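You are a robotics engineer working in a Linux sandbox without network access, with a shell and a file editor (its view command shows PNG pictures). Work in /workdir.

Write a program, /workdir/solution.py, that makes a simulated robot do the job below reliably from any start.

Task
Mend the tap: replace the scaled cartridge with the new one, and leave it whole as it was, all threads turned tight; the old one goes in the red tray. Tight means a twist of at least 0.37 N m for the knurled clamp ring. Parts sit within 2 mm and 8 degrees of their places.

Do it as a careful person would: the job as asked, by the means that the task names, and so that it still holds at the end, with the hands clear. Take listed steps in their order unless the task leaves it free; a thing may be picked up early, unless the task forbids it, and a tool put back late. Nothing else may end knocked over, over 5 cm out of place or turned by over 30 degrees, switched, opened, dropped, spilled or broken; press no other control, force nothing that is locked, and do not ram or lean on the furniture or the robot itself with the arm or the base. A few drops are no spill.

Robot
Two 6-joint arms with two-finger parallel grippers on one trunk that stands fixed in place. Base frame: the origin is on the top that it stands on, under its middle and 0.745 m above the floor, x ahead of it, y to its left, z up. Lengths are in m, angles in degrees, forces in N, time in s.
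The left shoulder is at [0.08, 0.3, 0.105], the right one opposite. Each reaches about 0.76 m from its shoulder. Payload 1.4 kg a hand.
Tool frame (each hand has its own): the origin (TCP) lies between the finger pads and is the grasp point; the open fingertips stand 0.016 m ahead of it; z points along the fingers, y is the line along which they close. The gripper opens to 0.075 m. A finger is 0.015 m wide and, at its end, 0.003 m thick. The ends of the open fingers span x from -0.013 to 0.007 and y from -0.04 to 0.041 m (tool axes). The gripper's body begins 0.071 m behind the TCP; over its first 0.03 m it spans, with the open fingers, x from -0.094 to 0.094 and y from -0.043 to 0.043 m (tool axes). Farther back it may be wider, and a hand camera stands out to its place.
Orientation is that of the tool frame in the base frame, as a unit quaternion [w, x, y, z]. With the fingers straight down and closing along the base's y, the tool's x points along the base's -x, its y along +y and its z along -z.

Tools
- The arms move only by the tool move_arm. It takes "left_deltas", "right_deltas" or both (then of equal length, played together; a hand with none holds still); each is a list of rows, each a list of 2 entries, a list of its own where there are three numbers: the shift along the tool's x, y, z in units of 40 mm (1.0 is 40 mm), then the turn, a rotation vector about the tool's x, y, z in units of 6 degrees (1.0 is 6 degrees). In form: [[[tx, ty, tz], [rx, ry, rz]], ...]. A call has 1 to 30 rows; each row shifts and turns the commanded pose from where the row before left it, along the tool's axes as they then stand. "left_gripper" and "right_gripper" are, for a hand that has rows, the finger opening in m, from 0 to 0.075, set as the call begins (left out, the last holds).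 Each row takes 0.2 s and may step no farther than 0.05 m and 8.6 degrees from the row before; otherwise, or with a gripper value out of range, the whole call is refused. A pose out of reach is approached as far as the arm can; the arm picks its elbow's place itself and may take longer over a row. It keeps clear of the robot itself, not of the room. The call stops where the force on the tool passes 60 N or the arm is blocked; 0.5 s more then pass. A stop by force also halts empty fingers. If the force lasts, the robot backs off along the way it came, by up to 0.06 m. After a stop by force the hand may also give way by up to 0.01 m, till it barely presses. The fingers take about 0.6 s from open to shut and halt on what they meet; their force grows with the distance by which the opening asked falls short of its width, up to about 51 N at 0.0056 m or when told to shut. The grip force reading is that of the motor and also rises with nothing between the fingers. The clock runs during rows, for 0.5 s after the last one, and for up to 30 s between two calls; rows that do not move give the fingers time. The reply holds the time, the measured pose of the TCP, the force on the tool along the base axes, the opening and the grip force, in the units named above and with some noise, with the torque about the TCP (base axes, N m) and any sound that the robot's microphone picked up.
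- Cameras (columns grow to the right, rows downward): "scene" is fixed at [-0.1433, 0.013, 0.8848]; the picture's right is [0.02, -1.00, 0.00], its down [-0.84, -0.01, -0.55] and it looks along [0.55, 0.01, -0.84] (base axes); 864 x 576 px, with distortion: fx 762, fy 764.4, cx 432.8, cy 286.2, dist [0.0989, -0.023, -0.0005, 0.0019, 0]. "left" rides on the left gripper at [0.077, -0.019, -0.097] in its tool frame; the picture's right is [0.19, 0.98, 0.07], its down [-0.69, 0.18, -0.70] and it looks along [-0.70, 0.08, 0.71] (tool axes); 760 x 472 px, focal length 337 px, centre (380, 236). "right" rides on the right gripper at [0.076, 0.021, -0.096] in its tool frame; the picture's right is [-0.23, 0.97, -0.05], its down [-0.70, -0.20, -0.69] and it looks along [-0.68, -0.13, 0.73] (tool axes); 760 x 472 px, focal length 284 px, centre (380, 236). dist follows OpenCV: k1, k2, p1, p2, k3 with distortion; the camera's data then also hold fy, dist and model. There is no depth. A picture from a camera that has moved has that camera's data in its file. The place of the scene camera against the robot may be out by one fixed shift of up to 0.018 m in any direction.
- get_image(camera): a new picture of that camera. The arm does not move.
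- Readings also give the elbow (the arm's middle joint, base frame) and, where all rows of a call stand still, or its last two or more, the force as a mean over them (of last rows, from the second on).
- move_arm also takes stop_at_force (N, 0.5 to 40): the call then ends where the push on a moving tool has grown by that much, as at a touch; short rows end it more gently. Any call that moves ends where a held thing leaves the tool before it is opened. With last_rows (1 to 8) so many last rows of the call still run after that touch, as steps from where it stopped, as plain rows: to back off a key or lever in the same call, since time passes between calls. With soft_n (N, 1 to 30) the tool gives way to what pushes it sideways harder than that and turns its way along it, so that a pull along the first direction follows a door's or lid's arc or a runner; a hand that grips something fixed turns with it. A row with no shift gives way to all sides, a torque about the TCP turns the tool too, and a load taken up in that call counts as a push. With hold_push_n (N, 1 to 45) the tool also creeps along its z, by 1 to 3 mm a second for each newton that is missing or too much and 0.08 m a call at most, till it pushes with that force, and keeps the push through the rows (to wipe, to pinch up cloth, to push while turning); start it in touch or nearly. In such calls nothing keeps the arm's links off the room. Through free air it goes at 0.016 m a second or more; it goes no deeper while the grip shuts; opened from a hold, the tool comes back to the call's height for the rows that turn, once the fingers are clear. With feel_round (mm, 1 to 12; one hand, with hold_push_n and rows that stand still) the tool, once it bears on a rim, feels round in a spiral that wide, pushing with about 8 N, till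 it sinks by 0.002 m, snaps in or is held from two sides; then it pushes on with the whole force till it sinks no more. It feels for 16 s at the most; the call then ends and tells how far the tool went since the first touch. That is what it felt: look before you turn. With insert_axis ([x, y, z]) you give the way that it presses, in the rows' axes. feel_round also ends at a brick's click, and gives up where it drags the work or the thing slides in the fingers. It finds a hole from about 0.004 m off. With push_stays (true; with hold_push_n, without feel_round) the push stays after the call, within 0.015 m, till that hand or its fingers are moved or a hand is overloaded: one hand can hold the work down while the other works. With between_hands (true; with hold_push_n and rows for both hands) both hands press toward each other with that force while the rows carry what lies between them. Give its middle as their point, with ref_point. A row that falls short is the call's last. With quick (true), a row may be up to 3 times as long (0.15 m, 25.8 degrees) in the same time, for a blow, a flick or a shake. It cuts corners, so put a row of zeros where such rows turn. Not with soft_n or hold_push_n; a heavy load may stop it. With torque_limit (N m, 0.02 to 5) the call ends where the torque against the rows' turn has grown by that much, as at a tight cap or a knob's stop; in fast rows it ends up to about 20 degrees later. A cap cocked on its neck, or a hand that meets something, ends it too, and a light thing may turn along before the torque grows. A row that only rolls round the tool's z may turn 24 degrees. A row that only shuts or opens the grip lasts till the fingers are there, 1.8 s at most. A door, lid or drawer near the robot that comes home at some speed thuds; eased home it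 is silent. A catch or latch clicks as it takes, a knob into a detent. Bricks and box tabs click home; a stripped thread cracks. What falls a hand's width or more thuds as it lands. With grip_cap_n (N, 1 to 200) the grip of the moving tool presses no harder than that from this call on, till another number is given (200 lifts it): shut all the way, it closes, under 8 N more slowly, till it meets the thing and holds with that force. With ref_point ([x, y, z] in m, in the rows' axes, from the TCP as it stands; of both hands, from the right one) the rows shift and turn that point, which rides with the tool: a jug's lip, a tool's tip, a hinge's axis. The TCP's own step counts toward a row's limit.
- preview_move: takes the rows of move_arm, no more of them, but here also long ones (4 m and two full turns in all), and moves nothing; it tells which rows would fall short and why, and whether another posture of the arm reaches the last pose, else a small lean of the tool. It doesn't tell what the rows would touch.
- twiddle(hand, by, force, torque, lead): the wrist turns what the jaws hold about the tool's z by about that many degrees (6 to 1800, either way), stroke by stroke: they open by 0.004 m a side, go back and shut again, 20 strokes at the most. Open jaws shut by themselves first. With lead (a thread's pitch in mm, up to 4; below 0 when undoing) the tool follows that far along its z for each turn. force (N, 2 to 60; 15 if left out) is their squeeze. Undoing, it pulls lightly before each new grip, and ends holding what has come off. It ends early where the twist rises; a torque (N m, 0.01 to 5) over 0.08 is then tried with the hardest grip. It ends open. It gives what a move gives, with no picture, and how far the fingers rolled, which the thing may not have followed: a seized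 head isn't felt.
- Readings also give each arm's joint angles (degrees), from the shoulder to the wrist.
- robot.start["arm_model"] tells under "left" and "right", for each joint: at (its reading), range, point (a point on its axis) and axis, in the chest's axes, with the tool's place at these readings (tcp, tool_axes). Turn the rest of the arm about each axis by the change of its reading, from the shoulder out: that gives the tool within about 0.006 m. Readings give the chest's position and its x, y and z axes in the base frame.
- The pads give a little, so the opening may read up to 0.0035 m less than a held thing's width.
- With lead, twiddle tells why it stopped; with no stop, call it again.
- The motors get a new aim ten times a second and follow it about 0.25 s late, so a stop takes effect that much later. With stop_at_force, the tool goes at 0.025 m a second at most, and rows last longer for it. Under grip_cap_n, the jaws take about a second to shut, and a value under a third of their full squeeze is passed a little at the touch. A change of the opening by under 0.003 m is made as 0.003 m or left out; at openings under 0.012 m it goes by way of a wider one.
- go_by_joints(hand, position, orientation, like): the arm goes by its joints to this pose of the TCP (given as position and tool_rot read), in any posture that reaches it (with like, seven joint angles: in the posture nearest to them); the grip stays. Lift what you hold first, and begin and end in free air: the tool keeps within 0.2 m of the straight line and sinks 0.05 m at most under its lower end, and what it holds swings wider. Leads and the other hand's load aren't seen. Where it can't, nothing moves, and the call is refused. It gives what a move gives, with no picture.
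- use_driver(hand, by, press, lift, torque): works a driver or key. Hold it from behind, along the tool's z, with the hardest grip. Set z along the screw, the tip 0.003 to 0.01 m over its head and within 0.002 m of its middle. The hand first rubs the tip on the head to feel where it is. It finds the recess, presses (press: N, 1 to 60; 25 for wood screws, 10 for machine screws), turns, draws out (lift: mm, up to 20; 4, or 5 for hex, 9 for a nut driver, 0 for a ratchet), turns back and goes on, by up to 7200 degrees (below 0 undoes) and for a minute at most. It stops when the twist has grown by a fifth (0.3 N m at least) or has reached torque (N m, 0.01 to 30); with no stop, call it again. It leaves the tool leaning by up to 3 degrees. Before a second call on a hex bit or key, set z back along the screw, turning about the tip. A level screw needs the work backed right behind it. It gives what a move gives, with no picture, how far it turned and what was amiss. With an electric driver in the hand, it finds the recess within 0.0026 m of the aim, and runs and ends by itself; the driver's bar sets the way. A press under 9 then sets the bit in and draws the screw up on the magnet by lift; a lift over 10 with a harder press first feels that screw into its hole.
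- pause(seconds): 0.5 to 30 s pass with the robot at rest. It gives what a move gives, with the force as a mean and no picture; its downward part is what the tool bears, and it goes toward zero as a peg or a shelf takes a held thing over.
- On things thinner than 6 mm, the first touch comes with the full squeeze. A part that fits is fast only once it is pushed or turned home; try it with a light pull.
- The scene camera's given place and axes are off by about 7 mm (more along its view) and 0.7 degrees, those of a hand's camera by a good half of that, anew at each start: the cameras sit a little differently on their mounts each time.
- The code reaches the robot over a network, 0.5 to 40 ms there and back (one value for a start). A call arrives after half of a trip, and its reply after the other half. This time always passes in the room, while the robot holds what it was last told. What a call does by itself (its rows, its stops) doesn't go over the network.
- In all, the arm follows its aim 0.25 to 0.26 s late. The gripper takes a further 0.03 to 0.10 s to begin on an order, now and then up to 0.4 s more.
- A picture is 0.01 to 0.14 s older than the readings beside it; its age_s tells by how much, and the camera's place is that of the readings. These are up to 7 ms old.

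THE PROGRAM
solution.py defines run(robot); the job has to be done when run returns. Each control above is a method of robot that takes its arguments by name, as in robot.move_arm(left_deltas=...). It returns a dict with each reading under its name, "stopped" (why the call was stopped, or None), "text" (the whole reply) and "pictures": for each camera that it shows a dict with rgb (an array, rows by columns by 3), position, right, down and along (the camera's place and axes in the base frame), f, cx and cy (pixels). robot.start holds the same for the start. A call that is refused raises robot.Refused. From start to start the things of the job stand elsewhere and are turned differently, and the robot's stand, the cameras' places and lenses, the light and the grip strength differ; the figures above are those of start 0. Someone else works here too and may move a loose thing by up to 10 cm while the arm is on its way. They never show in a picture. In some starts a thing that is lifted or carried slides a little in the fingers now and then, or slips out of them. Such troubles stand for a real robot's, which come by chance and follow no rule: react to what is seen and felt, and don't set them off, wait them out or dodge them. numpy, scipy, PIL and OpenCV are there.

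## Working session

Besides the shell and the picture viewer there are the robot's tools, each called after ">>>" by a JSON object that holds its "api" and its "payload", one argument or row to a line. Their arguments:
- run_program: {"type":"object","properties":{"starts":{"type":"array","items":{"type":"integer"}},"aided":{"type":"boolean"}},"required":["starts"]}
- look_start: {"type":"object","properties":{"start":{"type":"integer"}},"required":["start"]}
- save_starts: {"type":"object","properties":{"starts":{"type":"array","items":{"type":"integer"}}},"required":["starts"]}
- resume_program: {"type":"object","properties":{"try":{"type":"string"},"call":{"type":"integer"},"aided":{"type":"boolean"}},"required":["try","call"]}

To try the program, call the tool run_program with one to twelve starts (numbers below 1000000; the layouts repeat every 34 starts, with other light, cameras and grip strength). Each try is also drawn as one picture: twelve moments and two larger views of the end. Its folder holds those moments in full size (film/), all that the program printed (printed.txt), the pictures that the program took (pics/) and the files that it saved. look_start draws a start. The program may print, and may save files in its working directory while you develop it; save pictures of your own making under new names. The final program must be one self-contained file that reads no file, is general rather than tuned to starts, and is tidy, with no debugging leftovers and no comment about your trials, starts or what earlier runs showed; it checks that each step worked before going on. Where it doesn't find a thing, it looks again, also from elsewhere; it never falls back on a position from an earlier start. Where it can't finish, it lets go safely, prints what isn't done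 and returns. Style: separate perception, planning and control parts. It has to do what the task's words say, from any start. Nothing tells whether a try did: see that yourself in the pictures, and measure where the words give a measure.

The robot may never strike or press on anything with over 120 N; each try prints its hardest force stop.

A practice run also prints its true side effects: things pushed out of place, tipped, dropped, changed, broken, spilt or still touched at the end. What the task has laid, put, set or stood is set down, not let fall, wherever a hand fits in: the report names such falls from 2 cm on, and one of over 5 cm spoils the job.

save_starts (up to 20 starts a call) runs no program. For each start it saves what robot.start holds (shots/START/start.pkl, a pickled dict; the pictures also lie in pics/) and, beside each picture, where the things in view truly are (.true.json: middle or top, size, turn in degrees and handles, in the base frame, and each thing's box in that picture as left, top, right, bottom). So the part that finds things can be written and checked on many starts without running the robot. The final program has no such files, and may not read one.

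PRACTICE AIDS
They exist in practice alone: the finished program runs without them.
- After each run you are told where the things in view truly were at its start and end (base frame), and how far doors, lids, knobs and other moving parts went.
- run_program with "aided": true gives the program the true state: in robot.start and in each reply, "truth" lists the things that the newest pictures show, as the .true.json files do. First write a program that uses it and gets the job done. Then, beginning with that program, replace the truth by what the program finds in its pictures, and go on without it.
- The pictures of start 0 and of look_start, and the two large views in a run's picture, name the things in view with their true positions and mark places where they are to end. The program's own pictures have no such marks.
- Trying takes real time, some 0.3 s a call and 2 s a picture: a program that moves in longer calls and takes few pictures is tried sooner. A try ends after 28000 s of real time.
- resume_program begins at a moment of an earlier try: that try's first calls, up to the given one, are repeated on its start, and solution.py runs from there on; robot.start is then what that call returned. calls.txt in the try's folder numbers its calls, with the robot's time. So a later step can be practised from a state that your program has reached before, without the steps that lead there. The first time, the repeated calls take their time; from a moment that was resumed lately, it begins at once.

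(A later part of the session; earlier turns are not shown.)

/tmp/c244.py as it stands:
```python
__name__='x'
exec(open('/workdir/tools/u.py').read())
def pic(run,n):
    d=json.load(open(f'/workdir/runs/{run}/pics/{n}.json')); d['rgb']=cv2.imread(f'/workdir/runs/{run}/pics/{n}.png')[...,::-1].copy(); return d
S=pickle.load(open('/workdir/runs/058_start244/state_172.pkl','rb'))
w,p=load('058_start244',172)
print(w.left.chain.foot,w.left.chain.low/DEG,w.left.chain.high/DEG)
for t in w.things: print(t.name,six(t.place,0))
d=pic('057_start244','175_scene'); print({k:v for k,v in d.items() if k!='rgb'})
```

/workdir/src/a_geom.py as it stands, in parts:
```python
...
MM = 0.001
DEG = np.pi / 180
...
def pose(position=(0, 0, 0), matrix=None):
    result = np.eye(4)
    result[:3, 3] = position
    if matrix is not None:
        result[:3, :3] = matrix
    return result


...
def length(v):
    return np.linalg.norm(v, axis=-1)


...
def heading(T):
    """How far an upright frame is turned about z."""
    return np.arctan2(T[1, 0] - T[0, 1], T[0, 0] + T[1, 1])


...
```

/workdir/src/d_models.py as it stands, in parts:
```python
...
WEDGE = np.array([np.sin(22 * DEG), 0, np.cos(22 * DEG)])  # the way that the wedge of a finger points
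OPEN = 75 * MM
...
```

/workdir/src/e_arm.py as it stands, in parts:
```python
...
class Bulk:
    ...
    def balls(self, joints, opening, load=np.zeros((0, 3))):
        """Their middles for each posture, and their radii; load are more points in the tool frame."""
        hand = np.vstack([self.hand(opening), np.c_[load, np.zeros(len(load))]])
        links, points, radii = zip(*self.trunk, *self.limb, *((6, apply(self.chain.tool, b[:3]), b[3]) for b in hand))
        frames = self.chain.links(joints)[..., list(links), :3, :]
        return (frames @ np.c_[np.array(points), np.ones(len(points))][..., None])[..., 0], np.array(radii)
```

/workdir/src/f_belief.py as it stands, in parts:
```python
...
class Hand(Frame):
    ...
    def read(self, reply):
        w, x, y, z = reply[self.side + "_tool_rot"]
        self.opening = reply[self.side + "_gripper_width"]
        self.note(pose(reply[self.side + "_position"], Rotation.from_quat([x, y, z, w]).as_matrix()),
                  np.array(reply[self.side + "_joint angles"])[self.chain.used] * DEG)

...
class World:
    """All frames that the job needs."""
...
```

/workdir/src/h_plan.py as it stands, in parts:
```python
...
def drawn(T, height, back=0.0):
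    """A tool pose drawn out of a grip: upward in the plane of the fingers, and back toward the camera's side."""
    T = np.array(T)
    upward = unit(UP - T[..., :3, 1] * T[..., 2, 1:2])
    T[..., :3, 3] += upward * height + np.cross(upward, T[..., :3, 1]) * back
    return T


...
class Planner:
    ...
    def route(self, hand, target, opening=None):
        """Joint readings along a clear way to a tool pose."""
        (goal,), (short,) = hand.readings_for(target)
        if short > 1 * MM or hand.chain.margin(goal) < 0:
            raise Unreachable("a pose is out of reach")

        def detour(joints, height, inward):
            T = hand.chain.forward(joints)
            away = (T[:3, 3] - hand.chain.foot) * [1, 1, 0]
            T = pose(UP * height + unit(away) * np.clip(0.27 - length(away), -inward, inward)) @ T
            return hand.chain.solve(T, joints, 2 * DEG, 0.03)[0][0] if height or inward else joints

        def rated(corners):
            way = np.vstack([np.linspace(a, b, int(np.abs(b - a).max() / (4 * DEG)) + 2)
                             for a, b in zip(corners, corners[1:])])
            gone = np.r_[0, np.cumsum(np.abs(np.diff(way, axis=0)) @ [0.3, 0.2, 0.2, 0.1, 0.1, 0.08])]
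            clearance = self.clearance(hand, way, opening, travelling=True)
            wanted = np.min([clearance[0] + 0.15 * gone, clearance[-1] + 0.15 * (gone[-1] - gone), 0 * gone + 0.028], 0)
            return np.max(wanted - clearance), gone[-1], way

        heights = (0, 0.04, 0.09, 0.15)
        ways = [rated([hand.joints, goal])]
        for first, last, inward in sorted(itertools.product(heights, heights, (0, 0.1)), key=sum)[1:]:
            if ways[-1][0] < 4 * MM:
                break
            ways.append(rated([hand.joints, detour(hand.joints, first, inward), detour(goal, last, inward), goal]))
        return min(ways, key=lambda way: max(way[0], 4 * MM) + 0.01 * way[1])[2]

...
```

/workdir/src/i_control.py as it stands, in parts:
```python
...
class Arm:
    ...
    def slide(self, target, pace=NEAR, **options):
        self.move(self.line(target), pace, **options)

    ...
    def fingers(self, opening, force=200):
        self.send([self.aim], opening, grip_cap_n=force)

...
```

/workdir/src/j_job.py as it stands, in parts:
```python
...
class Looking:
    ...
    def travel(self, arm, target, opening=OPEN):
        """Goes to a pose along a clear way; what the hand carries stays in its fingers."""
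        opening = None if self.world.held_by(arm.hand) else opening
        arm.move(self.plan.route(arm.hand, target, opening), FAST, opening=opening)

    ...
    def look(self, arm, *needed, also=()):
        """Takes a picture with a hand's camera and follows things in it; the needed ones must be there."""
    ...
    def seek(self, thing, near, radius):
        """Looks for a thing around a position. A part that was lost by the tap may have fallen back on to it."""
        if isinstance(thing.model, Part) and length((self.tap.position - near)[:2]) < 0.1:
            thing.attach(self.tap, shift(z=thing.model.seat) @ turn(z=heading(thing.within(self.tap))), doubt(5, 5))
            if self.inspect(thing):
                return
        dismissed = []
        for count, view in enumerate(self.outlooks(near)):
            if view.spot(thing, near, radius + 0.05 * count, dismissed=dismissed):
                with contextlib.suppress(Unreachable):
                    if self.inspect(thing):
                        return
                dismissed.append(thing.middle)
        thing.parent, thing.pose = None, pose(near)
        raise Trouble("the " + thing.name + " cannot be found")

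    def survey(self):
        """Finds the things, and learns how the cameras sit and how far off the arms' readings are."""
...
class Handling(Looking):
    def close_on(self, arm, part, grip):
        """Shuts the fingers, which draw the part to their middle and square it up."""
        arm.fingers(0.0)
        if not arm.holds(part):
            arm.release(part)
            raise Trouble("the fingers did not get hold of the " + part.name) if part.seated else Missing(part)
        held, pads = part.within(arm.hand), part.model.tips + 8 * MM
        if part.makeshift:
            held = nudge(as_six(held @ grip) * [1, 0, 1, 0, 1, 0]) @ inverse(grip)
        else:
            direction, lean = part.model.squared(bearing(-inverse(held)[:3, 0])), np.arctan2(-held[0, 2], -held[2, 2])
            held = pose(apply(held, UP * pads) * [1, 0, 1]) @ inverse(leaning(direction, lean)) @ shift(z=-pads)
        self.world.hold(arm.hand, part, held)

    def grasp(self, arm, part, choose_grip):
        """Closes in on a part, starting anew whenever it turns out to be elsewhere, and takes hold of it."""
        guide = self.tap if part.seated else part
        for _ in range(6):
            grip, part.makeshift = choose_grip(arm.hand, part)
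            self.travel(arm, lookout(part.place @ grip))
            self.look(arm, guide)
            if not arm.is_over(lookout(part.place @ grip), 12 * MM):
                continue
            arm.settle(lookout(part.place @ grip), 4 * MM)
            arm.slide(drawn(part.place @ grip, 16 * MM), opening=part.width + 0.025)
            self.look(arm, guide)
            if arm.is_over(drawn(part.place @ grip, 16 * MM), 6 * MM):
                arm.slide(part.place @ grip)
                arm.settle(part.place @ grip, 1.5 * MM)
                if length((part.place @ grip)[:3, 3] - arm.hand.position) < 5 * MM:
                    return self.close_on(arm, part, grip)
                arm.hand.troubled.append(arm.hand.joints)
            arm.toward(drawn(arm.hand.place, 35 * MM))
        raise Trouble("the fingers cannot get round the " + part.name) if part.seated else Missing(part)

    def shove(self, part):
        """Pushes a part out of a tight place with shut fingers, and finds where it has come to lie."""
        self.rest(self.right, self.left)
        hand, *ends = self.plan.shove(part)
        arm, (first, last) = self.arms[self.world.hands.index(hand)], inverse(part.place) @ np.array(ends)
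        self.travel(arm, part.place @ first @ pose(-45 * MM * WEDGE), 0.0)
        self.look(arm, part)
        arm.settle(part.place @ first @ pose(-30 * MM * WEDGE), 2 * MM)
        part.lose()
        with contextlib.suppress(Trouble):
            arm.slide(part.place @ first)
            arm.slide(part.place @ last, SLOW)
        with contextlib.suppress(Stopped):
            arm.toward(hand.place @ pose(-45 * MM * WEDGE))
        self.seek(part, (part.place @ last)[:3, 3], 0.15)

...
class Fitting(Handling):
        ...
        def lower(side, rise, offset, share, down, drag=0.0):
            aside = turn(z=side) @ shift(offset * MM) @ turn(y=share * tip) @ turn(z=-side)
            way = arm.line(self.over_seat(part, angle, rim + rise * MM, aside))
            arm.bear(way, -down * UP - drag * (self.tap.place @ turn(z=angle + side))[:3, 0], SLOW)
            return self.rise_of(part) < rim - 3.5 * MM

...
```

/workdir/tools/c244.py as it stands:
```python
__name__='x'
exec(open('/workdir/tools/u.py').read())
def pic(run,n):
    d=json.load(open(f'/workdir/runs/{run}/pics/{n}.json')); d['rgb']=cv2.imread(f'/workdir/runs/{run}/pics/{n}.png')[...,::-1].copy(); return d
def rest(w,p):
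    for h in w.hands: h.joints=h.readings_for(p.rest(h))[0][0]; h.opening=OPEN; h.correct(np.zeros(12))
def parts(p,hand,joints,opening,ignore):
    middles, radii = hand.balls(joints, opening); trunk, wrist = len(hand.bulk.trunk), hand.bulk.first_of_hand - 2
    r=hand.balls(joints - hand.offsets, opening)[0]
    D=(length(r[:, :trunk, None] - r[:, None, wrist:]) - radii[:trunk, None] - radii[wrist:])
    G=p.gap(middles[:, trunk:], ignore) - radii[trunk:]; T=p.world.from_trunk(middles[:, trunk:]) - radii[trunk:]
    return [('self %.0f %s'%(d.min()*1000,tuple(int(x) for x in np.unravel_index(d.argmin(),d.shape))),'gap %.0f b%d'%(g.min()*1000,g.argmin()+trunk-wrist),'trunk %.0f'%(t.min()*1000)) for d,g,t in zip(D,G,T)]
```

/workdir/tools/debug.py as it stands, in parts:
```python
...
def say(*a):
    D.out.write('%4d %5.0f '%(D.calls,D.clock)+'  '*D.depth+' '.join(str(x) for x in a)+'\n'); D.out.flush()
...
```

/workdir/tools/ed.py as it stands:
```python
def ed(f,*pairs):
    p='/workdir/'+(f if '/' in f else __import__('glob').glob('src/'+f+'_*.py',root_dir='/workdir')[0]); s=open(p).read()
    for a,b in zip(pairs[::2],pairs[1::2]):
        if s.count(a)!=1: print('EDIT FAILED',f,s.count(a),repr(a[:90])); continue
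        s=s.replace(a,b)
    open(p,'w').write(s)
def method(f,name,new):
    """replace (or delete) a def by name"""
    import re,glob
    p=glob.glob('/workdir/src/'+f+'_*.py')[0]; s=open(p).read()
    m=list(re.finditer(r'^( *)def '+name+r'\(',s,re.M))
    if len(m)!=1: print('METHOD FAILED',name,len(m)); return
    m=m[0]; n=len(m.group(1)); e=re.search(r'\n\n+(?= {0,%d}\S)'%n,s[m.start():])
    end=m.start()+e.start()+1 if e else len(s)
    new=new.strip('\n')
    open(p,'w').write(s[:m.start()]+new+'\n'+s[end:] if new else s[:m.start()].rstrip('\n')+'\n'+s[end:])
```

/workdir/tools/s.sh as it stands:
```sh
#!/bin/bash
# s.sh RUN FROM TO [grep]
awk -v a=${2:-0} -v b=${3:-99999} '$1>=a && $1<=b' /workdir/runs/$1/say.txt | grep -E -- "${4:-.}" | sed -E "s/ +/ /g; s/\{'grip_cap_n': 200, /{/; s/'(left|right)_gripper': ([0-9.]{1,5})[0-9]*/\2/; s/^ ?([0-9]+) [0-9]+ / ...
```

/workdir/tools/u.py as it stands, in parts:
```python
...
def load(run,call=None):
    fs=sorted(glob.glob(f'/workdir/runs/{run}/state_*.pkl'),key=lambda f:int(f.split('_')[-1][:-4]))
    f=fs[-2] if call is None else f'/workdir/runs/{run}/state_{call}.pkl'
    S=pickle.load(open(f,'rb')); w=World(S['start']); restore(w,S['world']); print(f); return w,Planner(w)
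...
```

```bash
cd /workdir && sed -n 316,380p src/j_job.py; cat src/e_arm.py; cat tools/u.py | head -60
```

```text
    def pull_off(self, part):
        """Pulls a held part straight up, a little harder whenever it does not come."""
        arm, start, first, force = self.left, self.world.left.place, self.rise_of(part), 4.0
        while self.rise_of(part) < part.model.travel + 3 * MM:
            if force > self.PULL_FORCE:
                self.let_go_on_tap(part)
                raise Trouble("the " + part.name + " does not come off")
            before = self.rise_of(part)
            arm.bear(arm.line(raised(start, before - first)), force=force * UP)
            force = max(force + 3.0 - 0.3 * (self.rise_of(part) - before) / MM, 4.0)
        arm.toward(raised(start, part.model.lift + 15 * MM - first))
        self.look(arm, self.tap, also=[part])

    def line_up(self, part, angle):
        """Brings a held part over its seat, just short of where it begins to fit."""
        arm, model = self.left, part.model
        self.travel(arm, self.over_seat(part, angle, model.lift + 14 * MM))
        self.look(arm, self.tap, also=[part])
        arm.settle(self.over_seat(part, angle, model.lift + 10 * MM), 4 * MM)
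        for _ in range(3):
            arm.slide(self.over_seat(part, angle, model.travel + 4 * MM))
            self.look(arm, self.tap, also=[part])
            if length(part.within(self.tap)[:2, 3]) < 2 * MM:
                break
        arm.settle(self.over_seat(part, angle, model.travel + 3 * MM), 0.6 * MM)

    def start_on(self, part, angle):
        """Lowers a part until it has begun to fit. If it lands on the rim, it is tipped and drawn over that."""
        arm, rim, tip = self.left, part.model.travel, (-5 if part is self.world.new else 5) * DEG

        def lower(side, rise, offset, share, down, drag=0.0):
            aside = turn(z=side) @ shift(offset * MM) @ turn(y=share * tip) @ turn(z=-side)
            way = arm.line(self.over_seat(part, angle, rim + rise * MM, aside))
            arm.bear(way, -down * UP - drag * (self.tap.place @ turn(z=angle + side))[:3, 0], SLOW)
            return self.rise_of(part) < rim - 3.5 * MM

        if lower(0, -3, 0, 0, 2.5) or lower(0, -4, 0, 0, 6):
            return
        for side in (45 + 135 * np.arange(7)) * DEG:
            lower(side, 5, 3, 1, 0)
            self.look(arm, self.tap, also=[part])
            lower(side, -1, 3, 1, 2)
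            lower(side, -3, -1, 1, 3, 4)
            if lower(side, -6, 0, 0, 3, 2) or lower(side, -6, 0, 0, 6):
                return
        raise Trouble("the " + part.name + " does not go on")

    def push_home(self, part):
        """Pushes straight down. Whenever the part does not go on, it is pushed harder, and wiggled to find its key."""
        arm, start, first = self.left, self.world.left.place, self.rise_of(part)
        axis, (firm, hardest), force, stalls = pose(part.position), part.model.push, 4.0, 0
        while force <= hardest and not (stalls > 1 and force > firm and self.rise_of(part) < 1 * MM):
            before = self.rise_of(part)
            target = raised(start, before - np.clip(before, 0, 5 * MM) - first)
            wiggle = (6, -6, 0) if stalls and part.model.period and before > 4 * MM else (0,)
            way = arm.line(*(axis @ turn(z=angle * DEG) @ inverse(axis) @ target for angle in wiggle))
            arm.bear(way, -force * UP, (0.008, 3 * DEG))
            if "snap" in arm.heard:
                return
            stalls = stalls + 1 if self.rise_of(part) > before - 3 * MM else 0
            force += 4.0 if stalls else 0.0

    def snap_home(self, part):
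        """Presses on top of a part with the fingertips, which cannot slide off there, until it is heard to snap."""


# ======================================================================================
# Kinematics of one arm; joint angles and poses may come in stacks
# ======================================================================================

class Chain:
    """The six joints of an arm, from the model that the robot gives."""

    def __init__(self, start, side):
        model = start["arm_model"][side]
        self.used = [k for k, (low, high) in enumerate(model["range"]) if high > low]
        chest = pose(start["chest position"], np.array(start["chest axes"], float).T)
        self.home = np.array(model["at"])[self.used] * DEG
        self.low, self.high = np.array(model["range"])[self.used].T * DEG
        self.points = apply(chest, np.array(model["point"])[self.used])
        self.axes = unit(np.array(model["axis"])[self.used] @ chest[:3, :3].T)
        self.tool = chest @ pose(model["tcp"], Rotation.from_matrix(np.array(model["tool_axes"]).T).as_matrix())
        self.foot = self.points[0] * [1, 1, 0]
        self.twists = np.zeros((6, 4, 4))
        for twist, point, axis in zip(self.twists, self.points, self.axes):
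            twist[:3] = np.c_[skew(axis), np.cross(point, axis)]

    def links(self, joints):
        """How the base and each link have moved from the posture in which the model is given."""
        angles = np.moveaxis(joints - self.home, -1, 0)[..., None, None]
        frames = [np.eye(4) + 0 * angles[0]]
        for twist, angle in zip(self.twists, angles):
            frames.append(frames[-1] @ (np.eye(4) + np.sin(angle) * twist + (1 - np.cos(angle)) * (twist @ twist)))
        return np.stack(frames, -3)

    def forward(self, joints):
        return self.links(joints)[..., -1, :, :] @ self.tool

    def slopes(self, joints):
        """The tool's pose, and how it shifts and turns along the base axes with each joint."""
        frames = self.links(joints)
        tool, turns = frames[..., -1, :, :] @ self.tool, frames[..., :6, :3, :3]
        axes = (turns @ self.axes[..., None])[..., 0]
        arms = tool[..., None, :3, 3] - (turns @ self.points[..., None])[..., 0] - frames[..., :6, :3, 3]
        return tool, np.concatenate([np.cross(axes, arms), axes], -1).swapaxes(-1, -2)

    def solve(self, targets, near=None, spare=0.0, strictness=0.15):
        """The joint angles that come nearest to a stack of poses, and by how far each falls short."""
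        targets = np.reshape(targets, (-1, 4, 4))
        joints = np.zeros((len(targets), 6)) + ([0, 0.1, 1.8, 0.8, np.pi / 2, 0] if near is None else near)
        if near is None:
            away = bearing(targets[:, :3, 3] - self.foot) - bearing(self.tool[:3, 3] - self.foot)
            joints[:, 0] = self.home[0] + away * self.axes[0, 2]
        weights = np.repeat([1, strictness], 3)
        for _ in range(40):
            tool, slopes = self.slopes(joints)
            error = np.c_[(targets - tool)[:, :3, 3], rotation_vector(targets @ inverse(tool))] * weights
            slopes = slopes * weights[:, None]
            pull = (error[:, None] @ slopes)[:, 0]
            free = ~np.where(pull > 0, joints >= self.high - spare, joints <= self.low + spare)
            slopes = slopes * free[:, None]
            step = np.linalg.solve(slopes.swapaxes(1, 2) @ slopes + 1e-6 * np.eye(6), (pull * free)[..., None])[..., 0]
            if np.abs(step).max() < 1e-5:
                break
            step /= np.maximum(1, np.abs(step).max(1, keepdims=True) / 0.3)
            joints = np.clip(joints + step, self.low + spare, self.high - spare)
        return joints, length(error)

    def margin(self, joints):
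        """How far the nearest joint is from its end."""
        return np.minimum(joints - self.low, self.high - joints).min(-1)


class Bulk:
    """Balls that cover an arm, from the base to the fingers."""

    def __init__(self, chain, camera):
        self.chain, self.camera = chain, camera / MM
        shoulder, elbow, wrist = chain.points[1:4]
        self.trunk = [(0, chain.foot + UP * z, 0.04) for z in (0.03, 0.07)]
        self.trunk += [(2, shoulder + share * (elbow - shoulder), 0.036) for share in (0, 0.17, 0.34, 0.51, 0.7)]
        self.limb = [(3, elbow + share * (wrist - elbow), 0.05 - 0.012 * share) for share in np.linspace(0, 1, 6)]
        self.limb += [(4, apply(chain.tool, point), 0.035) for point in ((-0.108, 0, -0.165), (-0.085, 0, -0.21))]
        self.first_of_hand = len(self.trunk) + len(self.limb)

    def hand(self, opening):
        """Rows of x, y, z and radius in the tool frame."""
        rows = [(-43, 0, -165, 35), (-43, 0, -120, 35), (*self.camera + (6, 0, -7), 21),
                (*self.camera * (0.45, 0.6, 1.15), 12)]
        for side, half in ((-1, -opening / MM / 2), (1, opening / MM / 2)):
            rows += [(x, side * 27, -88, 19) for x in (-78, -46, -12)]
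            rows += [(x, half + side * y, z, r) for x, y, z, r in (
                (0, 17, -62, 16), (-44, 17, -62, 16), (-72, 17, -62, 15), (-1, 10, -36, 9), (-42, 10, -36, 9),
                (3, 4, -12, 4), (-24, 4, -12, 4), (2, 1.5, 11, 2))]
        return np.array(rows) * MM

    def balls(self, joints, opening, load=np.zeros((0, 3))):
        """Their middles for each posture, and their radii; load are more points in the tool frame."""
        hand = np.vstack([self.hand(opening), np.c_[load, np.zeros(len(load))]])
        links, points, radii = zip(*self.trunk, *self.limb, *((6, apply(self.chain.tool, b[:3]), b[3]) for b in hand))
        frames = self.chain.links(joints)[..., list(links), :3, :]
        return (frames @ np.c_[np.array(points), np.ones(len(points))][..., None])[..., 0], np.array(radii)
exec(open('/workdir/tools/dev.py').read())
def load(run,call=None):
    fs=sorted(glob.glob(f'/workdir/runs/{run}/state_*.pkl'),key=lambda f:int(f.split('_')[-1][:-4]))
    f=fs[-2] if call is None else f'/workdir/runs/{run}/state_{call}.pkl'
    S=pickle.load(open(f,'rb')); w=World(S['start']); restore(w,S['world']); print(f); return w,Planner(w)
def why(w,p,hand,part):
    for (grips,width,_),depth in itertools.product(part.model.makeshift,np.array([8,5,2,0,-4])*MM):
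        tools=part.place@grips@shift(z=depth)
        corners = np.array([(x, y, 14, 1 / MM) for x in (-4, 7) for y in np.array([-1, 1]) * (width / MM / 2 + 13)])
        above = (tools @ corners.T * MM)[:, 2].min(1) - w.floor(part.middle)
        ok=(tools[:, 2, 2] < -0.7) & (tools[:, 2, 0] < 0.55); ok2=ok& (above > 3.5 * MM)
        t=tools[ok2]
        if not len(t): print(' ',width,depth,ok.sum(),0); continue
        q,s=hand.readings_for(t); m=np.minimum(hand.chain.margin(q),(q[:,2]-hand.chain.low[2])/3-3*DEG); r=(s<.3*MM)&(m>2*DEG)
        if not r.any(): print(' ',width,depth,ok.sum(),len(t),0); continue
        c=p.clearance(hand,q[r],min(width+.02,OPEN),[part]); c2=p.clearance(hand,q[r],min(width+.01,OPEN),[part])
        c3={o.name[:4]:round(p.clearance(hand,q[r],min(width+.02,OPEN),[part,o]).max()*1000,1) for o in w.things}
        lk=np.isfinite(p.cost(hand,lookout(t[r]),OPEN,[part]))
        print(' ',width,depth,ok.sum(),len(t),r.sum(),'clear %.1f narrow %.1f'%(c.max()*1000,c2.max()*1000),'look',lk.sum(),'both',(lk&(c>.002)).sum(),{k:float(v) for k,v in c3.items() if v>c.max()*1000+.1})
if __name__=='__main__':
  for n,pn in (('031_start42','old'),('031_start44','new'),('031_start45','lever')):
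    w,p=load(n); part=getattr(w,pn); print(six(part.place),'tilt',tilt(part.place)/DEG,part.place[:3,2])
    for h in w.hands: print(h.side); why(w,p,h,part)
```

```bash
cd /workdir && cat src/f_belief.py | sed -n 60,232p
```

```text
    def seen_from(self, other):
        return other.estimate().inverse() @ self.estimate()

    @property
    def place(self):
        """The pose in the base frame."""
        return self.parent.place @ self.pose if self.parent else self.pose

    @property
    def position(self):
        return self.place[:3, 3]

    def within(self, other):
        return inverse(other.place) @ self.place

    def correct(self, change):
        self.pose = self.pose @ nudge(change)

    def loosen(self, covariance):
        self.filter.covariance[self.slots, self.slots] += covariance

    def attach(self, parent, T, covariance, inherited=(0, 0, 0, 0, 0, 0)):
        """Puts the frame at T in a new parent; the marked parts of its error stay what they were."""
        change = np.eye(len(self.filter.covariance))
        change[self.slots] = self.seen_from(parent).slopes * np.array(inherited)[:, None]
        self.filter.covariance = change @ self.filter.covariance @ change.T
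        self.parent, self.pose = parent, T
        self.loosen(covariance)


class Hand(Frame):
    """Where a tool truly is. Each joint is off its reading by a steady offset and by play that changes."""
    OFFSET, PLAY = 1.8 * DEG, 0.35 * DEG

    def __init__(self, filter_, start, side):
        super().__init__(filter_, None, None, np.diag(np.repeat([self.OFFSET, self.PLAY], 6) ** 2))
        self.side, self.chain, self.errors = side, Chain(start, side), np.zeros(12)
        self.joints, self.troubled = self.chain.home, []  # troubled: postures in which something went wrong
        self.read(start)
        mount = inverse(self.chain.forward(self.joints)) @ Picture(start["pictures"][side]).given
        self.camera, self.given_mount = Frame(filter_, self, mount, doubt((2.5, 2.5, 4), 0.35)), mount
        self.bulk = Bulk(self.chain, mount[:3, 3])

    @property
    def offsets(self):
        return self.errors[:6] + self.errors[6:]

    def read(self, reply):
        w, x, y, z = reply[self.side + "_tool_rot"]
        self.opening = reply[self.side + "_gripper_width"]
        self.note(pose(reply[self.side + "_position"], Rotation.from_quat([x, y, z, w]).as_matrix()),
                  np.array(reply[self.side + "_joint angles"])[self.chain.used] * DEG)

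    def note(self, tool, angles):
        """Takes in a new reading of the tool's pose. The farther a joint has gone, the less is known of its play."""
        joints = self.chain.solve(tool, angles, -10 * DEG)[0][0]
        travel = np.abs(joints - self.joints)
        keep = np.ones(len(self.filter.covariance))
        keep[self.slots][6:] = np.exp(-np.minimum(travel / (10 * DEG), 0.03) - travel / (25 * DEG)
                                      - travel.max() / (80 * DEG))
        self.filter.covariance *= np.outer(keep, keep)
        self.filter.covariance += np.diag((1 - keep ** 2) * self.PLAY ** 2)
        self.joints = joints
        self.correct(self.errors * (keep[self.slots] - 1))

    def strain(self):
        """Notes that a great load has come or gone, under which the joints give unread."""
        self.loosen(np.diag(np.repeat([0, 1 * DEG], 6) ** 2))

    def correct(self, change):
        self.errors = self.errors + change
        self.pose = self.chain.forward(self.joints + self.offsets)

    def own_slopes(self):
        slopes = np.kron(np.eye(2), self.pose[:3, :3].T) @ self.chain.slopes(self.joints + self.offsets)[1]
        return np.c_[slopes, slopes]

    def readings_for(self, targets, near=None):
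        """The joint readings at which the tool is truly at each target, and by how far it falls short."""
        joints, short = self.chain.solve(targets, near, -6 * DEG)
        return joints - self.offsets, short

    def balls(self, joints=None, opening=None, **load):
        joints = self.joints if joints is None else joints
        return self.bulk.balls(joints + self.offsets, self.opening if opening is None else opening, **load)


class Thing(Frame):
    """A thing of the job. It has no parent while it is not known where it is."""

    def __init__(self, filter_, model):
        super().__init__(filter_, None, np.eye(4), doubt(1, 1))
        self.model, self.name, self.seated = model, model.name, False
        self.fumbles = 0  # how often in a row the hands have set out to pick it up in vain
        self.makeshift = None  # the width at which it is gripped, if that is not by its proper grip

    @property
    def width(self):
        return self.makeshift or self.model.width

    @property
    def middle(self):
        return apply(self.place, self.model.middle)

    def attach(self, *arguments, **options):
        super().attach(*arguments, **options)
        self.seated = False

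    def lose(self):
        self.parent, self.pose, self.seated = None, self.place, False


class World:
    """All frames that the job needs."""

    def __init__(self, start):
        self.filter = Filter()
        self.table = Frame(self.filter, None, np.eye(4), doubt((0, 0, 7), 0))
        self.hands = self.left, self.right = [Hand(self.filter, start, side) for side in ("left", "right")]
        scene = Frame(self.filter, None, Picture(start["pictures"]["scene"]).given, doubt((9, 9, 14), 0.6))
        self.cameras = {"scene": scene, "left": self.left.camera, "right": self.right.camera}
        self.things = [Thing(self.filter, model) for model in (
            TAP, GREY_TRAY, RED_TRAY, OLD_CARTRIDGE, NEW_CARTRIDGE, RING, DOME, LEVER, LEAFLET)]
        (self.tap, self.grey_tray, self.red_tray, self.old, self.new, self.ring, self.dome, self.lever,
         self.leaflet) = self.things
        for part in (self.old, self.ring, self.dome, self.lever):
            self.seat(part)

    def seat(self, part):
        part.attach(self.tap, shift(z=part.model.seat), doubt(0.1, 0.1))
        part.seated = True

    def hold(self, hand, part, T):
        """Notes that a part is in the fingers, which fix it best along the line on which they close."""
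        part.attach(hand, T, doubt((0.8, 0.15, 1), (0.4, 1.2, 0.4), inverse(T)) + doubt(0, (0, 0, 1.5)))

    def known(self, frame):
        return frame in (self.table, *self.hands) or (frame is not None and self.known(frame.parent))

    def held_by(self, hand):
        return next((thing for thing in self.things if thing.parent is hand), None)

    def members(self, thing):
        """A thing and the parts that are seated in it."""
        return [thing] + [part for part in self.things if part.seated and part.parent is thing]

    def inside(self, tray, positions):
        """How far positions lie within the outline of a tray."""
        return (tray.model.half - np.abs(apply(inverse(tray.place), positions)[..., :2])).min(-1)

    def from_trunk(self, points):
        """How far points are from the fixed parts of the robot."""
        return np.min([*(solid.distance(apply(inverse(solid.frame), points)) for solid in (*MAST, BEHIND_MAST)),
                       *(FOOTPLATE.distance(points - hand.chain.foot) for hand in self.hands)], 0)

    def floor(self, positions):
        """The height of what a thing would stand on at each position."""
        height = np.zeros(np.shape(positions)[:-1])
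        for tray in filter(self.known, (self.grey_tray, self.red_tray)):
            height = np.where(self.inside(tray, positions) > 0, Tray.FLOOR, height)
        if self.known(self.tap):
            beside_plate = TAP.solids[0].beyond(apply(inverse(self.tap.place), positions))[..., :2].max(-1)
            height = np.where(beside_plate < 0, PLATE_TOP, height)
        return height + self.table.position[2]

    def resting(self, part, place):
        """A pose, raised or lowered until the part rests on what is under it."""
        return shift(z=self.floor(place[:3, 3]) - part.model.lowest(place)) @ place

    def stand(self, thing, place, covariance, **options):
        """Notes that a thing rests on the table or in a tray, at a pose in the base frame."""
        thing.attach(self.table, inverse(self.table.place) @ place, covariance, **options)
```

```bash
cd /workdir && export OMP_NUM_THREADS=1 OPENBLAS_NUM_THREADS=1; ls runs/064_start69 | head -40 | tr '\n' ' '; sed -n 199,203p runs/064_start69/calls.txt | cut -c1-300; W=130 tools/s.sh 064_start69 215 275 | grep -vE 'see . (tap|grey|red|clamp|dome|lever|old|leaf)|>rest|go_b|>get_clear|>push_on|>put_on|>fetch|>taker|>recover' | head -90
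cat > /tmp/a.py <<'E'
exec(open('/workdir/tools/c244.py').read())
w,p=load('064_start69',196)
print(w.left.chain.foot, w.new.position, heading(w.new.place)/DEG)
import pickle
f=open('/workdir/runs/064_start69/moves.pkl','rb')
while True:
    try: r=pickle.load(f)
    except EOFError: break
    if 197<=r['call']<=275 and r['side']=='left' and ('grasp' in r['by']):
        print(r['call'],np.round(r['aims'][-1]/DEG,1),np.round(r['q']/DEG,1),parts(p,w.left,np.array([r['aims'][-1]]),0.033,[w.new])[0],parts(p,w.left,np.array([r['q']]),0.033,[w.new])[0][0])
E
python3 /tmp/a.py
```

```text
calls.txt film film.png looks.pkl moves.pkl pics printed.txt say.txt solution.py state_0.pkl state_106.pkl state_11.pkl state_165.pkl state_196.pkl state_203.pkl state_205.pkl state_213.pkl state_214.pkl state_233.pkl state_234.pkl state_243.pkl state_244.pkl state_251.pkl state_252.pkl state_302.pkl state_307.pkl state_326.pkl state_336.pkl state_341.pkl state_355.pkl state_405.pkl state_41.pkl state_418.pkl state_426.pkl state_431.pkl state_448.pkl state_457.pkl state_463.pkl state_496.pkl state_503.pkl 199 307.0 s move_arm
200 307.0 s get_image
201 308.4 s move_arm
202 309.1 s go_by_joints
203 309.9 s go_by_joints
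215 r 21 {0.0} [141.1 236.8 60.4] w0.0 g36 F [1 1 2] Tz0.01 
216 see r new cartridge 0.74/0.75 n133 d[1.6 -8.4 7.4 -0.4 -0.8 -0.5] err[6 -3 -3 -1]
217 r 1 [142.5 240.7 53.0] w0.0 g36 F [1 1 2] Tz0.06 
218 r 3 [134.9 250.0 25.7] w0.0 g35 F [1 0 1] Tz0.01 
219 r 18 [189.5 283.3 23.6] w0.0 g35 F [-1 -4 -1] Tz0.02 
220 r 5 [204.4 268.8 61.5] w0.0 g35 F [1 6 -0] Tz-0.05 
220 >seek new cartridge _ 0.15
221 r 21 {0.075} [310.0 -381.8 206.6] w74.9 g0 F [1 -1 -0] Tz0.00 
222 search scene new cartridge 0.50 [187 295 15 -1 142 72]
222 see s new cartridge 0.69/0.69 n133 d[0.6 -1.4 5.5 -0.9 -0.4 -0.0] err[3 -11 14 46]
222 >inspect new cartridge
223 l 6 {0.075} [173.0 327.9 75.0] w74.6 g0 F [1 2 1] Tz0.00 
224 search left new cartridge 0.58 [193 307 -6 0 0 90]
224 see l new cartridge 0.59/0.59 n310 d[1.6 -0.8 0 0 -0.3 -0.6] err[8 -1 -3 -1]
225 l 17 {0.075} [192.8 328.4 94.9] w74.6 g0 F [2 1 1] Tz0.06 
226 search left new cartridge 0.52 [194 305 -6 0 0 89]
226 see l new cartridge 0.59/0.60 n315 d[0.2 0.1 -0.6 0 0 0.3] err[9 -3 -3 -1]
226 >grasp left new cartridge choose_grip
226 >find_key new cartridge
227 l 17 {0.075} [180.4 326.2 94.1] w74.6 g0 F [2 1 2] Tz-0.01 
228 see l new cartridge 0.56/0.56 n324 d[1.6 3.5 -0.9 0.6 -0.3 -0.1] err[9 -3 -3 -1]
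228 key 88 39.6 next 24.1 true 90
229 l 7 {0.075} [177.2 288.2 107.3] w74.6 g0 F [1 1 2] Tz-0.02 
230 see l new cartridge 0.53/0.53 n335 d[2.3 -1.0 -0.2 -0.1 -0.5 0.5] err[9 -3 -3 -2]
231 l 4 {0.033} [182.1 302.9 87.9] w33.3 g0 F [1 -1 2] Tz-0.02 
233 !! TROUBLE Stopped a pose was out of reach
234 l 8 {0.075} [283.7 393.7 198.3] w74.6 g0 F [-2 -2 -3] Tz0.08 
234 >pick_up new cartridge _ choose_grip
234 >grasp left new cartridge choose_grip
234 >find_key new cartridge
235 l 5 {0.075} [184.7 329.0 96.3] w74.6 g0 F [2 1 1] Tz-0.02 
236 see l new cartridge 0.56/0.56 n319 d[0 3.0 -1.0 0.5 0 0.0] err[9 -3 -3 -2]
236 key 88 41.2 next 29.5 true 90
237 l 19 {0.075} [196.0 333.5 90.3] w74.6 g0 F [3 1 2] Tz-0.02 
238 see l new cartridge 0.60/0.60 n321 d[-2.5 3.3 -1.3 0.7 0.5 0.6] err[9 -3 -3 -1]
238 key 88 34.0 next 18.5 true 90
239 l 25 {0.075} [177.7 287.0 105.9] w74.6 g0 F [1 -2 0] Tz-0.01 
240 see l new cartridge 0.55/0.55 n335 d[2.8 0.2 -0.2 0 -0.5 -0.0] err[9 -3 -3 -2]
241 l 4 {0.033} [183.6 305.1 86.4] w33.7 g0 F [1 -1 0] Tz0.00 
243 !! TROUBLE Stopped a pose was out of reach
244 l 8 {0.075} [283.5 391.1 199.1] w74.9 g0 F [1 -1 0] Tz0.07 
244 >pick_up new cartridge _ choose_grip
244 >grasp left new cartridge choose_grip
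244 >find_key new cartridge
245 l 5 {0.075} [180.8 328.3 96.1] w74.9 g0 F [1 0 1] Tz-0.02 
246 see l new cartridge 0.57/0.57 n324 d[0.4 2.9 -0.9 0.5 -0.1 0.6] err[9 -3 -3 -2]
246 key 88 43.9 next 30.9 true 90
247 l 7 {0.075} [178.3 287.4 107.7] w74.9 g0 F [-1 2 -1] Tz0.00 
248 see l new cartridge 0.52/0.53 n336 d[1.6 -0.3 -0.1 0 -0.4 0.6] err[9 -3 -3 -1]
249 l 4 {0.033} [182.7 304.0 85.9] w33.7 g0 F [1 -1 1] Tz0.06 
251 !! TROUBLE Stopped a pose was out of reach
252 l 8 {0.075} [284.0 390.4 198.7] w74.9 g0 F [-2 -1 -3] Tz0.07 
252 >pick_up new cartridge _ choose_grip
252 >shove new cartridge
253 l 8 {0.0} [181.2 370.2 55.9] w0.0 g35 F [2 1 1] Tz-0.06 
254 see l new cartridge 0.57/0.57 n329 d[-2.0 4.1 0.7 0.5 0.4 -0.4] err[9 -3 -3 -2]
255 l 2 [175.1 362.6 43.3] w0.0 g35 F [0 1 1] Tz-0.01 
256 l 3 [171.2 347.9 17.9] w0.0 g35 F [1 -0 1] Tz-0.05 
257 l 17 [189.6 289.9 16.8] w0.0 g35 F [1 1 0] Tz0.00 
258 l 4 [196.1 310.3 55.0] w0.0 g36 F [-3 -2 -1] Tz0.02 
258 >seek new cartridge _ 0.15
259 l 7 {0.075} [284.9 389.8 198.5] w74.9 g0 F [-2 -0 -3] Tz0.02 
260 search scene new cartridge 0.51 [206 262 -6 0 0 102]
260 see s new cartridge 0.58/0.59 n324 d[1.4 -2.8 -0.4 0 0 0.8] err[6 -3 -3 -2]
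260 >inspect new cartridge
261 l 5 {0.075} [207.5 289.7 96.7] w74.9 g0 F [3 2 2] Tz-0.05 
262 search left new cartridge 0.61 [209 263 -6 0 0 102]
262 see l new cartridge 0.60/0.60 n275 d[1.1 0.3 -0.4 -0.1 -0.1 -0.1] err[7 -3 -3 -3]
263 l 14 {0.075} [196.6 294.7 90.8] w74.9 g0 F [1 -2 1] Tz0.02 
264 search left new cartridge 0.57 [209 263 -6 0 0 104]
264 see l new cartridge 0.60/0.60 n319 d[-1.2 -0.1 -0.7 0 0.1 -0.4] err[8 -5 -3 -1]
264 >grasp left new cartridge choose_grip
264 >find_key new cartridge
265 l 14 {0.075} [208.4 287.4 95.1] w74.9 g0 F [3 -1 2] Tz0.03 
266 see l new cartridge 0.62/0.62 n276 d[2.6 2.2 -0.7 0.3 -0.5 -0.2] err[8 -5 -3 -1]
266 key 12 44.3 next 42.4 true 105
267 l 14 {0.075} [198.4 297.2 90.2] w74.9 g0 F [1 -1 2] Tz0.02 
268 see l new cartridge 0.59/0.59 n300 d[0.1 -1.1 -0.4 -0.2 0.1 1.4] err[8 -5 -3 -92]
268 key 104 35.7 next 26.2 true 105
269 l 14 {0.075} [210.3 251.8 95.4] w74.9 g0 F [1 -0 2] Tz-0.02 
270 see l new cartridge 0.59/0.59 n355 d[0.1 0.3 1.1 0.1 -0.1 2.5] err[8 -5 -3 -3]
270 key 100 33.9 next 20.2 true 105
271 l 24 {0.075} [186.2 267.5 106.6] w74.9 g0 F [1 -0 1] Tz-0.03 
272 see l new cartridge 0.67/0.67 n300 d[1.1 -0.2 -0.2 -0.1 -0.2 1.6] err[8 -5 -3 -3]
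273 l 4 {0.033} [201.1 271.3 78.5] w33.0 g0 F [-0 -0 1] Tz0.01 
274 see l new cartridge 0.61/0.62 n297 d[1.5 -0.4 -0.5 0 -0.3 -0.2] err[8 -5 -3 -4]
275 l 2 [200.6 272.1 61.9] w33.0 g0 F [1 0 0] Tz0.00 
275 >close_on left new cartridge _
/workdir/runs/064_start69/state_196.pkl
[0.06 0.3  0.  ] [ 0.17  0.27 -0.01] 82.07210521646205
197 [ -4.1 -28.1 132.3  76.2  91.1  25.9] [ -3.3 -27.9 132.2  76.   91.   26.5] ('self 35 (2, 25)', 'gap 58 b27', 'trunk 58') self 36 (2, 25)
199 [ 37.9 -31.4 131.7  82.6  93.1 -62.2] [ 38.2 -30.7 131.3  81.9  93.  -61.8] ('self 35 (2, 12)', 'gap 56 b16', 'trunk 56') self 38 (2, 12)
203 [ 37.2 -30.7 137.7  75.6  93.1 -61.2] [ 38.3 -30.5 136.3  76.8  93.1 -60.7] ('self 23 (2, 9)', 'gap 47 b15', 'trunk 47') self 27 (2, 9)
206 [ -4.  -27.5 132.1  76.8  91.   25.9] [ -3.8 -27.7 132.   76.7  91.   26.3] ('self 34 (2, 25)', 'gap 57 b27', 'trunk 57') self 34 (2, 25)
208 [  8.4 -35.2 131.5  85.7  77.3 -91.7] [  7.3 -34.3 130.7  85.6  77.4 -92.5] ('self 32 (2, 12)', 'gap 58 b16', 'trunk 58') self 37 (2, 12)
210 [  8.4 -35.6 131.8  84.8  77.  -89.3] [  7.9 -35.1 131.4  84.9  77.  -90.4] ('self 32 (2, 12)', 'gap 58 b16', 'trunk 58') self 34 (2, 12)
213 [ 16.2 -36.5 138.7  76.9  77.3 -81.3] [  9.7 -35.3 132.9  83.1  77.  -88. ] ('self 17 (2, 9)', 'gap 46 b16', 'trunk 46') self 31 (2, 12)
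227 [-20.  -23.2 130.2  74.9  91.3  24.4] [-19.3 -23.  130.   74.6  91.3  25.3] ('self 40 (4, 4)', 'gap 65 b27', 'trunk 65') self 43 (4, 4)
229 [ 18.2 -33.  131.5  84.6 113.7  91. ] [ 18.5 -33.3 131.3  84.9 113.5  91.3] ('self 35 (2, 23)', 'gap 66 b27', 'trunk 66') self 35 (2, 23)
233 [  6.9 -34.8 138.6  74.1 113.4  79.4] [ 11.  -34.4 136.1  78.1 113.6  83.8] ('self 23 (2, 20)', 'gap 63 b16', 'trunk 63') self 26 (2, 20)
235 [-16.2 -21.2 128.7  74.   91.2  13.6] [-16.2 -21.4 128.5  74.   91.2  13.6] ('self 21 (4, 4)', 'gap 75 b27', 'trunk 75') self 22 (4, 4)
237 [-23.4 -27.4 132.3  80.3  67.6 -99.5] [-23.3 -26.6 131.9  80.   67.6 -99.1] ('self 46 (2, 9)', 'gap 59 b27', 'trunk 76') self 48 (2, 9)
239 [ 18.6 -33.3 131.6  85.1 113.3  91.6] [ 18.4 -32.7 131.3  84.7 113.1  91.5] ('self 33 (2, 23)', 'gap 64 b27', 'trunk 64') self 35 (2, 23)
243 [  7.3 -35.1 138.6  74.2 113.7  79.2] [ 10.  -34.2 136.3  77.1 113.5  82. ] ('self 22 (2, 20)', 'gap 63 b25', 'trunk 63') self 26 (2, 20)
245 [-19.9 -23.4 130.   74.9  91.2  24.8] [-20.  -23.2 129.6  74.7  91.2  24.4] ('self 41 (4, 4)', 'gap 67 b27', 'trunk 67') self 42 (4, 4)
247 [ 18.6 -33.  131.4  84.6 113.8  91.8] [ 18.6 -33.3 131.1  84.8 113.5  91.7] ('self 35 (2, 23)', 'gap 66 b27', 'trunk 66') self 36 (2, 23)
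251 [  7.4 -34.7 138.5  74.4 113.8  80.1] [ 10.8 -34.6 136.6  77.4 113.7  83.4] ('self 22 (2, 20)', 'gap 63 b25', 'trunk 63') self 25 (2, 20)
265 [  1.4 -16.3 125.7  72.7  91.4  16. ] [  1.5 -15.9 125.3  72.5  91.2  16. ] ('self 35 (4, 4)', 'gap 71 b16', 'trunk 98') self 37 (4, 4)
267 [ -4.7 -39.2 138.1  67.   73.8 -47.5] [ -5.1 -38.5 137.4  67.   73.8 -47.6] ('self 25 (2, 4)', 'gap 66 b4', 'trunk 66') self 27 (2, 4)
269 [  35.2  -28.   133.    76.5   91.4 -100.3] [  34.9  -28.   132.4   76.9   91.1 -100.4] ('self 50 (2, 11)', 'gap 58 b27', 'trunk 77') self 52 (2, 11)
271 [ 16.1 -34.2 131.5  72.   97.7  25.2] [ 15.8 -34.  131.6  71.4  97.4  24.7] ('self 33 (3, 4)', 'gap 84 b27', 'trunk 84') self 33 (3, 4)
273 [ 13.3 -30.5 136.7  63.   97.7  24. ] [ 13.2 -30.6 136.4  63.2  97.5  23.8] ('self 28 (3, 4)', 'gap 57 b16', 'trunk 72') self 28 (3, 4)
275 [ 13.5 -30.2 140.3  59.1  97.9  23.7] [ 13.2 -30.3 140.1  59.4  97.7  23.4] ('self 21 (2, 4)', 'gap 48 b16', 'trunk 56') self 21 (2, 4)
```

```bash
cd /workdir && export OMP_NUM_THREADS=1 OPENBLAS_NUM_THREADS=1; cat > /tmp/a.py <<'E'
exec(open('/workdir/tools/c244.py').read())
import pickle,re,io,contextlib
rows=[]
for d in sorted(glob.glob('/workdir/runs/0[3-6]*')):
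    if not os.path.exists(d+'/moves.pkl') or not os.path.exists(d+'/state_0.pkl'): continue
    try:
        S=pickle.load(open(d+'/state_0.pkl','rb')); w=World(S['start'])
    except Exception as e: continue
    W={}; last=75
    for l in open(d+'/say.txt'):
        m=re.match(r'\s*(\d+)\s+\d+\s+\. \w+ l .* w([\d.]+) g',l)
        if m: W[int(m[1])]=(last,float(m[2])); last=float(m[2])
    oor={int(l.split()[0]) for l in open(d+'/say.txt') if 'pose was out of reach' in l}
    f=open(d+'/moves.pkl','rb'); R=[]
    while True:
        try: r=pickle.load(f)
        except Exception: break
        if r['side']=='left': R.append(r)
    h=w.left; trunk,wrist=len(h.bulk.trunk),h.bulk.first_of_hand-2
    fing=wrist+np.r_[9:17,20:28]
    for r in R:
        bad=r['call'] in oor; c=r['call']-2*bad
        q=r['aims'][-1] if not bad else r['q']
        def g(o):
            m,rad=h.bulk.balls(q[None],o)
            D=length(m[0,:trunk,None]-m[0,None,fing])-rad[:trunk,None]-rad[fing]
            return D.min()*1000,np.unravel_index(D.argmin(),D.shape)
        go,ix=g(OPEN)
        if go<17 and c in W: rows.append((round(go),d[-12:],c,bad,W[c],round(g(W[c][1]/1000)[0]),int(ix[0]),int(ix[1])%8))
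for r in sorted(rows)[:45]: print(*r)
E
python3 /tmp/a.py
```

```text
Traceback (most recent call last):
  File "/tmp/a.py", line 28, in <module>
    go,ix=g(OPEN)
          ~^^^^^^
  File "/tmp/a.py", line 26, in g
    D=length(m[0,:trunk,None]-m[0,None,fing])-rad[:trunk,None]-rad[fing]
             ~~~~~~~~~~~~~~~~^~~~~~~~~~~~~~~
ValueError: operands could not be broadcast together with shapes (7,1,3) (16,1,3) 
```

```bash
cd /workdir && export OMP_NUM_THREADS=1 OPENBLAS_NUM_THREADS=1; sed -i 's/m\[0,:trunk,None\]-m\[0,None,fing\]/m[0][:trunk,None]-m[0][fing]/' /tmp/a.py; python3 /tmp/a.py
```

```text
-3 035_start103 159 False (33.3, 33.3) 16 2 0
-3 035_start103 160 False (33.3, 8.1) 28 2 0
3 /046_start50 190 False (33.4, 33.4) 22 2 0
3 /046_start50 191 False (33.4, 8.0) 34 2 0
4 039_start118 160 False (33.8, 33.8) 23 2 0
4 039_start118 161 False (33.8, 8.0) 35 2 0
4 043_start239 156 False (32.8, 32.8) 24 2 0
4 043_start239 157 False (32.8, 8.2) 36 2 0
5 035_start103 157 False (75.0, 33.3) 22 2 0
8 /046_start48 190 False (33.3, 33.3) 18 2 0
8 /046_start48 191 False (33.3, 8.1) 27 2 0
8 035_start116 167 False (33.0, 33.0) 19 2 0
8 035_start116 168 False (33.0, 8.1) 27 2 0
9 /064_start69 201 True (74.6, 33.0) 27 2 3
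9 /064_start69 249 True (74.9, 33.7) 25 2 0
10 /064_start69 231 True (74.6, 33.3) 26 2 0
10 /064_start69 241 True (74.6, 33.7) 26 2 0
10 043_start239 154 False (74.8, 32.8) 28 2 0
11 /046_start50 188 False (74.9, 33.4) 28 2 0
11 035_start103 161 False (8.1, 8.0) 40 2 3
12 039_start118 158 False (74.7, 33.8) 29 2 0
13 /064_start69 208 False (74.9, 74.9) 13 2 5
13 /064_start69 210 False (74.9, 74.9) 13 2 5
13 /064_start69 211 True (74.9, 33.3) 31 2 3
13 035_start129 153 False (33.3, 33.3) 34 2 0
13 035_start129 154 False (33.3, 8.1) 46 2 0
15 /046_start48 188 False (74.9, 33.3) 24 2 0
15 035_start116 165 False (75.0, 33.0) 25 2 0
16 /055_start61 154 False (33.3, 33.3) 36 2 0
16 /055_start61 155 False (33.3, 8.1) 49 2 0
16 /064_start69 199 False (74.6, 74.6) 17 2 5
16 /064_start69 239 False (74.6, 74.6) 16 2 3
17 035_start103 155 False (75.0, 75.0) 17 2 5
```

```bash
cd /workdir && export OMP_NUM_THREADS=1 OPENBLAS_NUM_THREADS=1; cat > /tmp/e.py <<'E'
exec(open('tools/ed.py').read())
ed('j',"""            arm.slide(drawn(part.place @ grip, 16 * MM), opening=part.width + 0.025)
""","""            arm.fingers(part.width + 0.025)
            arm.slide(drawn(part.place @ grip, 16 * MM))
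""",
"""        self.travel(arm, part.place @ first @ pose(-45 * MM * WEDGE), 0.0)
""","""        arm.fingers(0.0)
        self.travel(arm, part.place @ first @ pose(-45 * MM * WEDGE), 0.0)
""",
"""            lower(side, 5, 3, 1, 0)
            self.look(arm, self.tap, also=[part])
            lower(side, -1, 3, 1, 2)
            lower(side, -3, -1, 1, 3, 4)
            if lower(side, -6, 0, 0, 3, 2) or lower(side, -6, 0, 0, 6):
                return
""","""            with contextlib.suppress(Unreachable):
                lower(side, 5, 3, 1, 0)
                self.look(arm, self.tap, also=[part])
                lower(side, -1, 3, 1, 2)
                lower(side, -3, -1, 1, 3, 4)
                if lower(side, -6, 0, 0, 3, 2) or lower(side, -6, 0, 0, 6):
                    return
""")
ed('h',"itertools.product(heights, heights, (0, 0.1))","itertools.product(heights, heights, (0, 0.1, 0.25))")
E
python3 /tmp/e.py; grep -nE "TROUBLE|TEST DROP|REFUSED|tight" runs/064_start68/say.txt | sed -E 's/ +/ /g' | cut -c1-150
```

```text
160: 70 116 !! TEST DROP dome ['take_off', 'pull_off']
166: 74 120 !! TROUBLE Dropped the dome slipped out of the fingers
226: 101 168 !! TEST DROP dome ['set_down', 'travel']
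231: 105 172 !! TROUBLE Dropped the dome slipped out of the fingers
447: 218 359 !! TEST DROP new cartridge ['put_on', 'line_up']
452: 222 363 !! TROUBLE Stopped test drop
478: 236 385 !! TROUBLE Dropped the new cartridge slipped out of the fingers
547: 257 433 !! TROUBLE Dropped the new cartridge slipped out of the fingers
688: 282 527 !! TROUBLE Trouble the new cartridge cannot be found
855: 311 640 !! TROUBLE Trouble the new cartridge cannot be found
999: 336 738 !! TROUBLE Trouble the new cartridge cannot be found
1143: 361 838 !! TROUBLE Trouble the new cartridge cannot be found
1586: 576 1203 !! TROUBLE Missing the dome is not where it was
```

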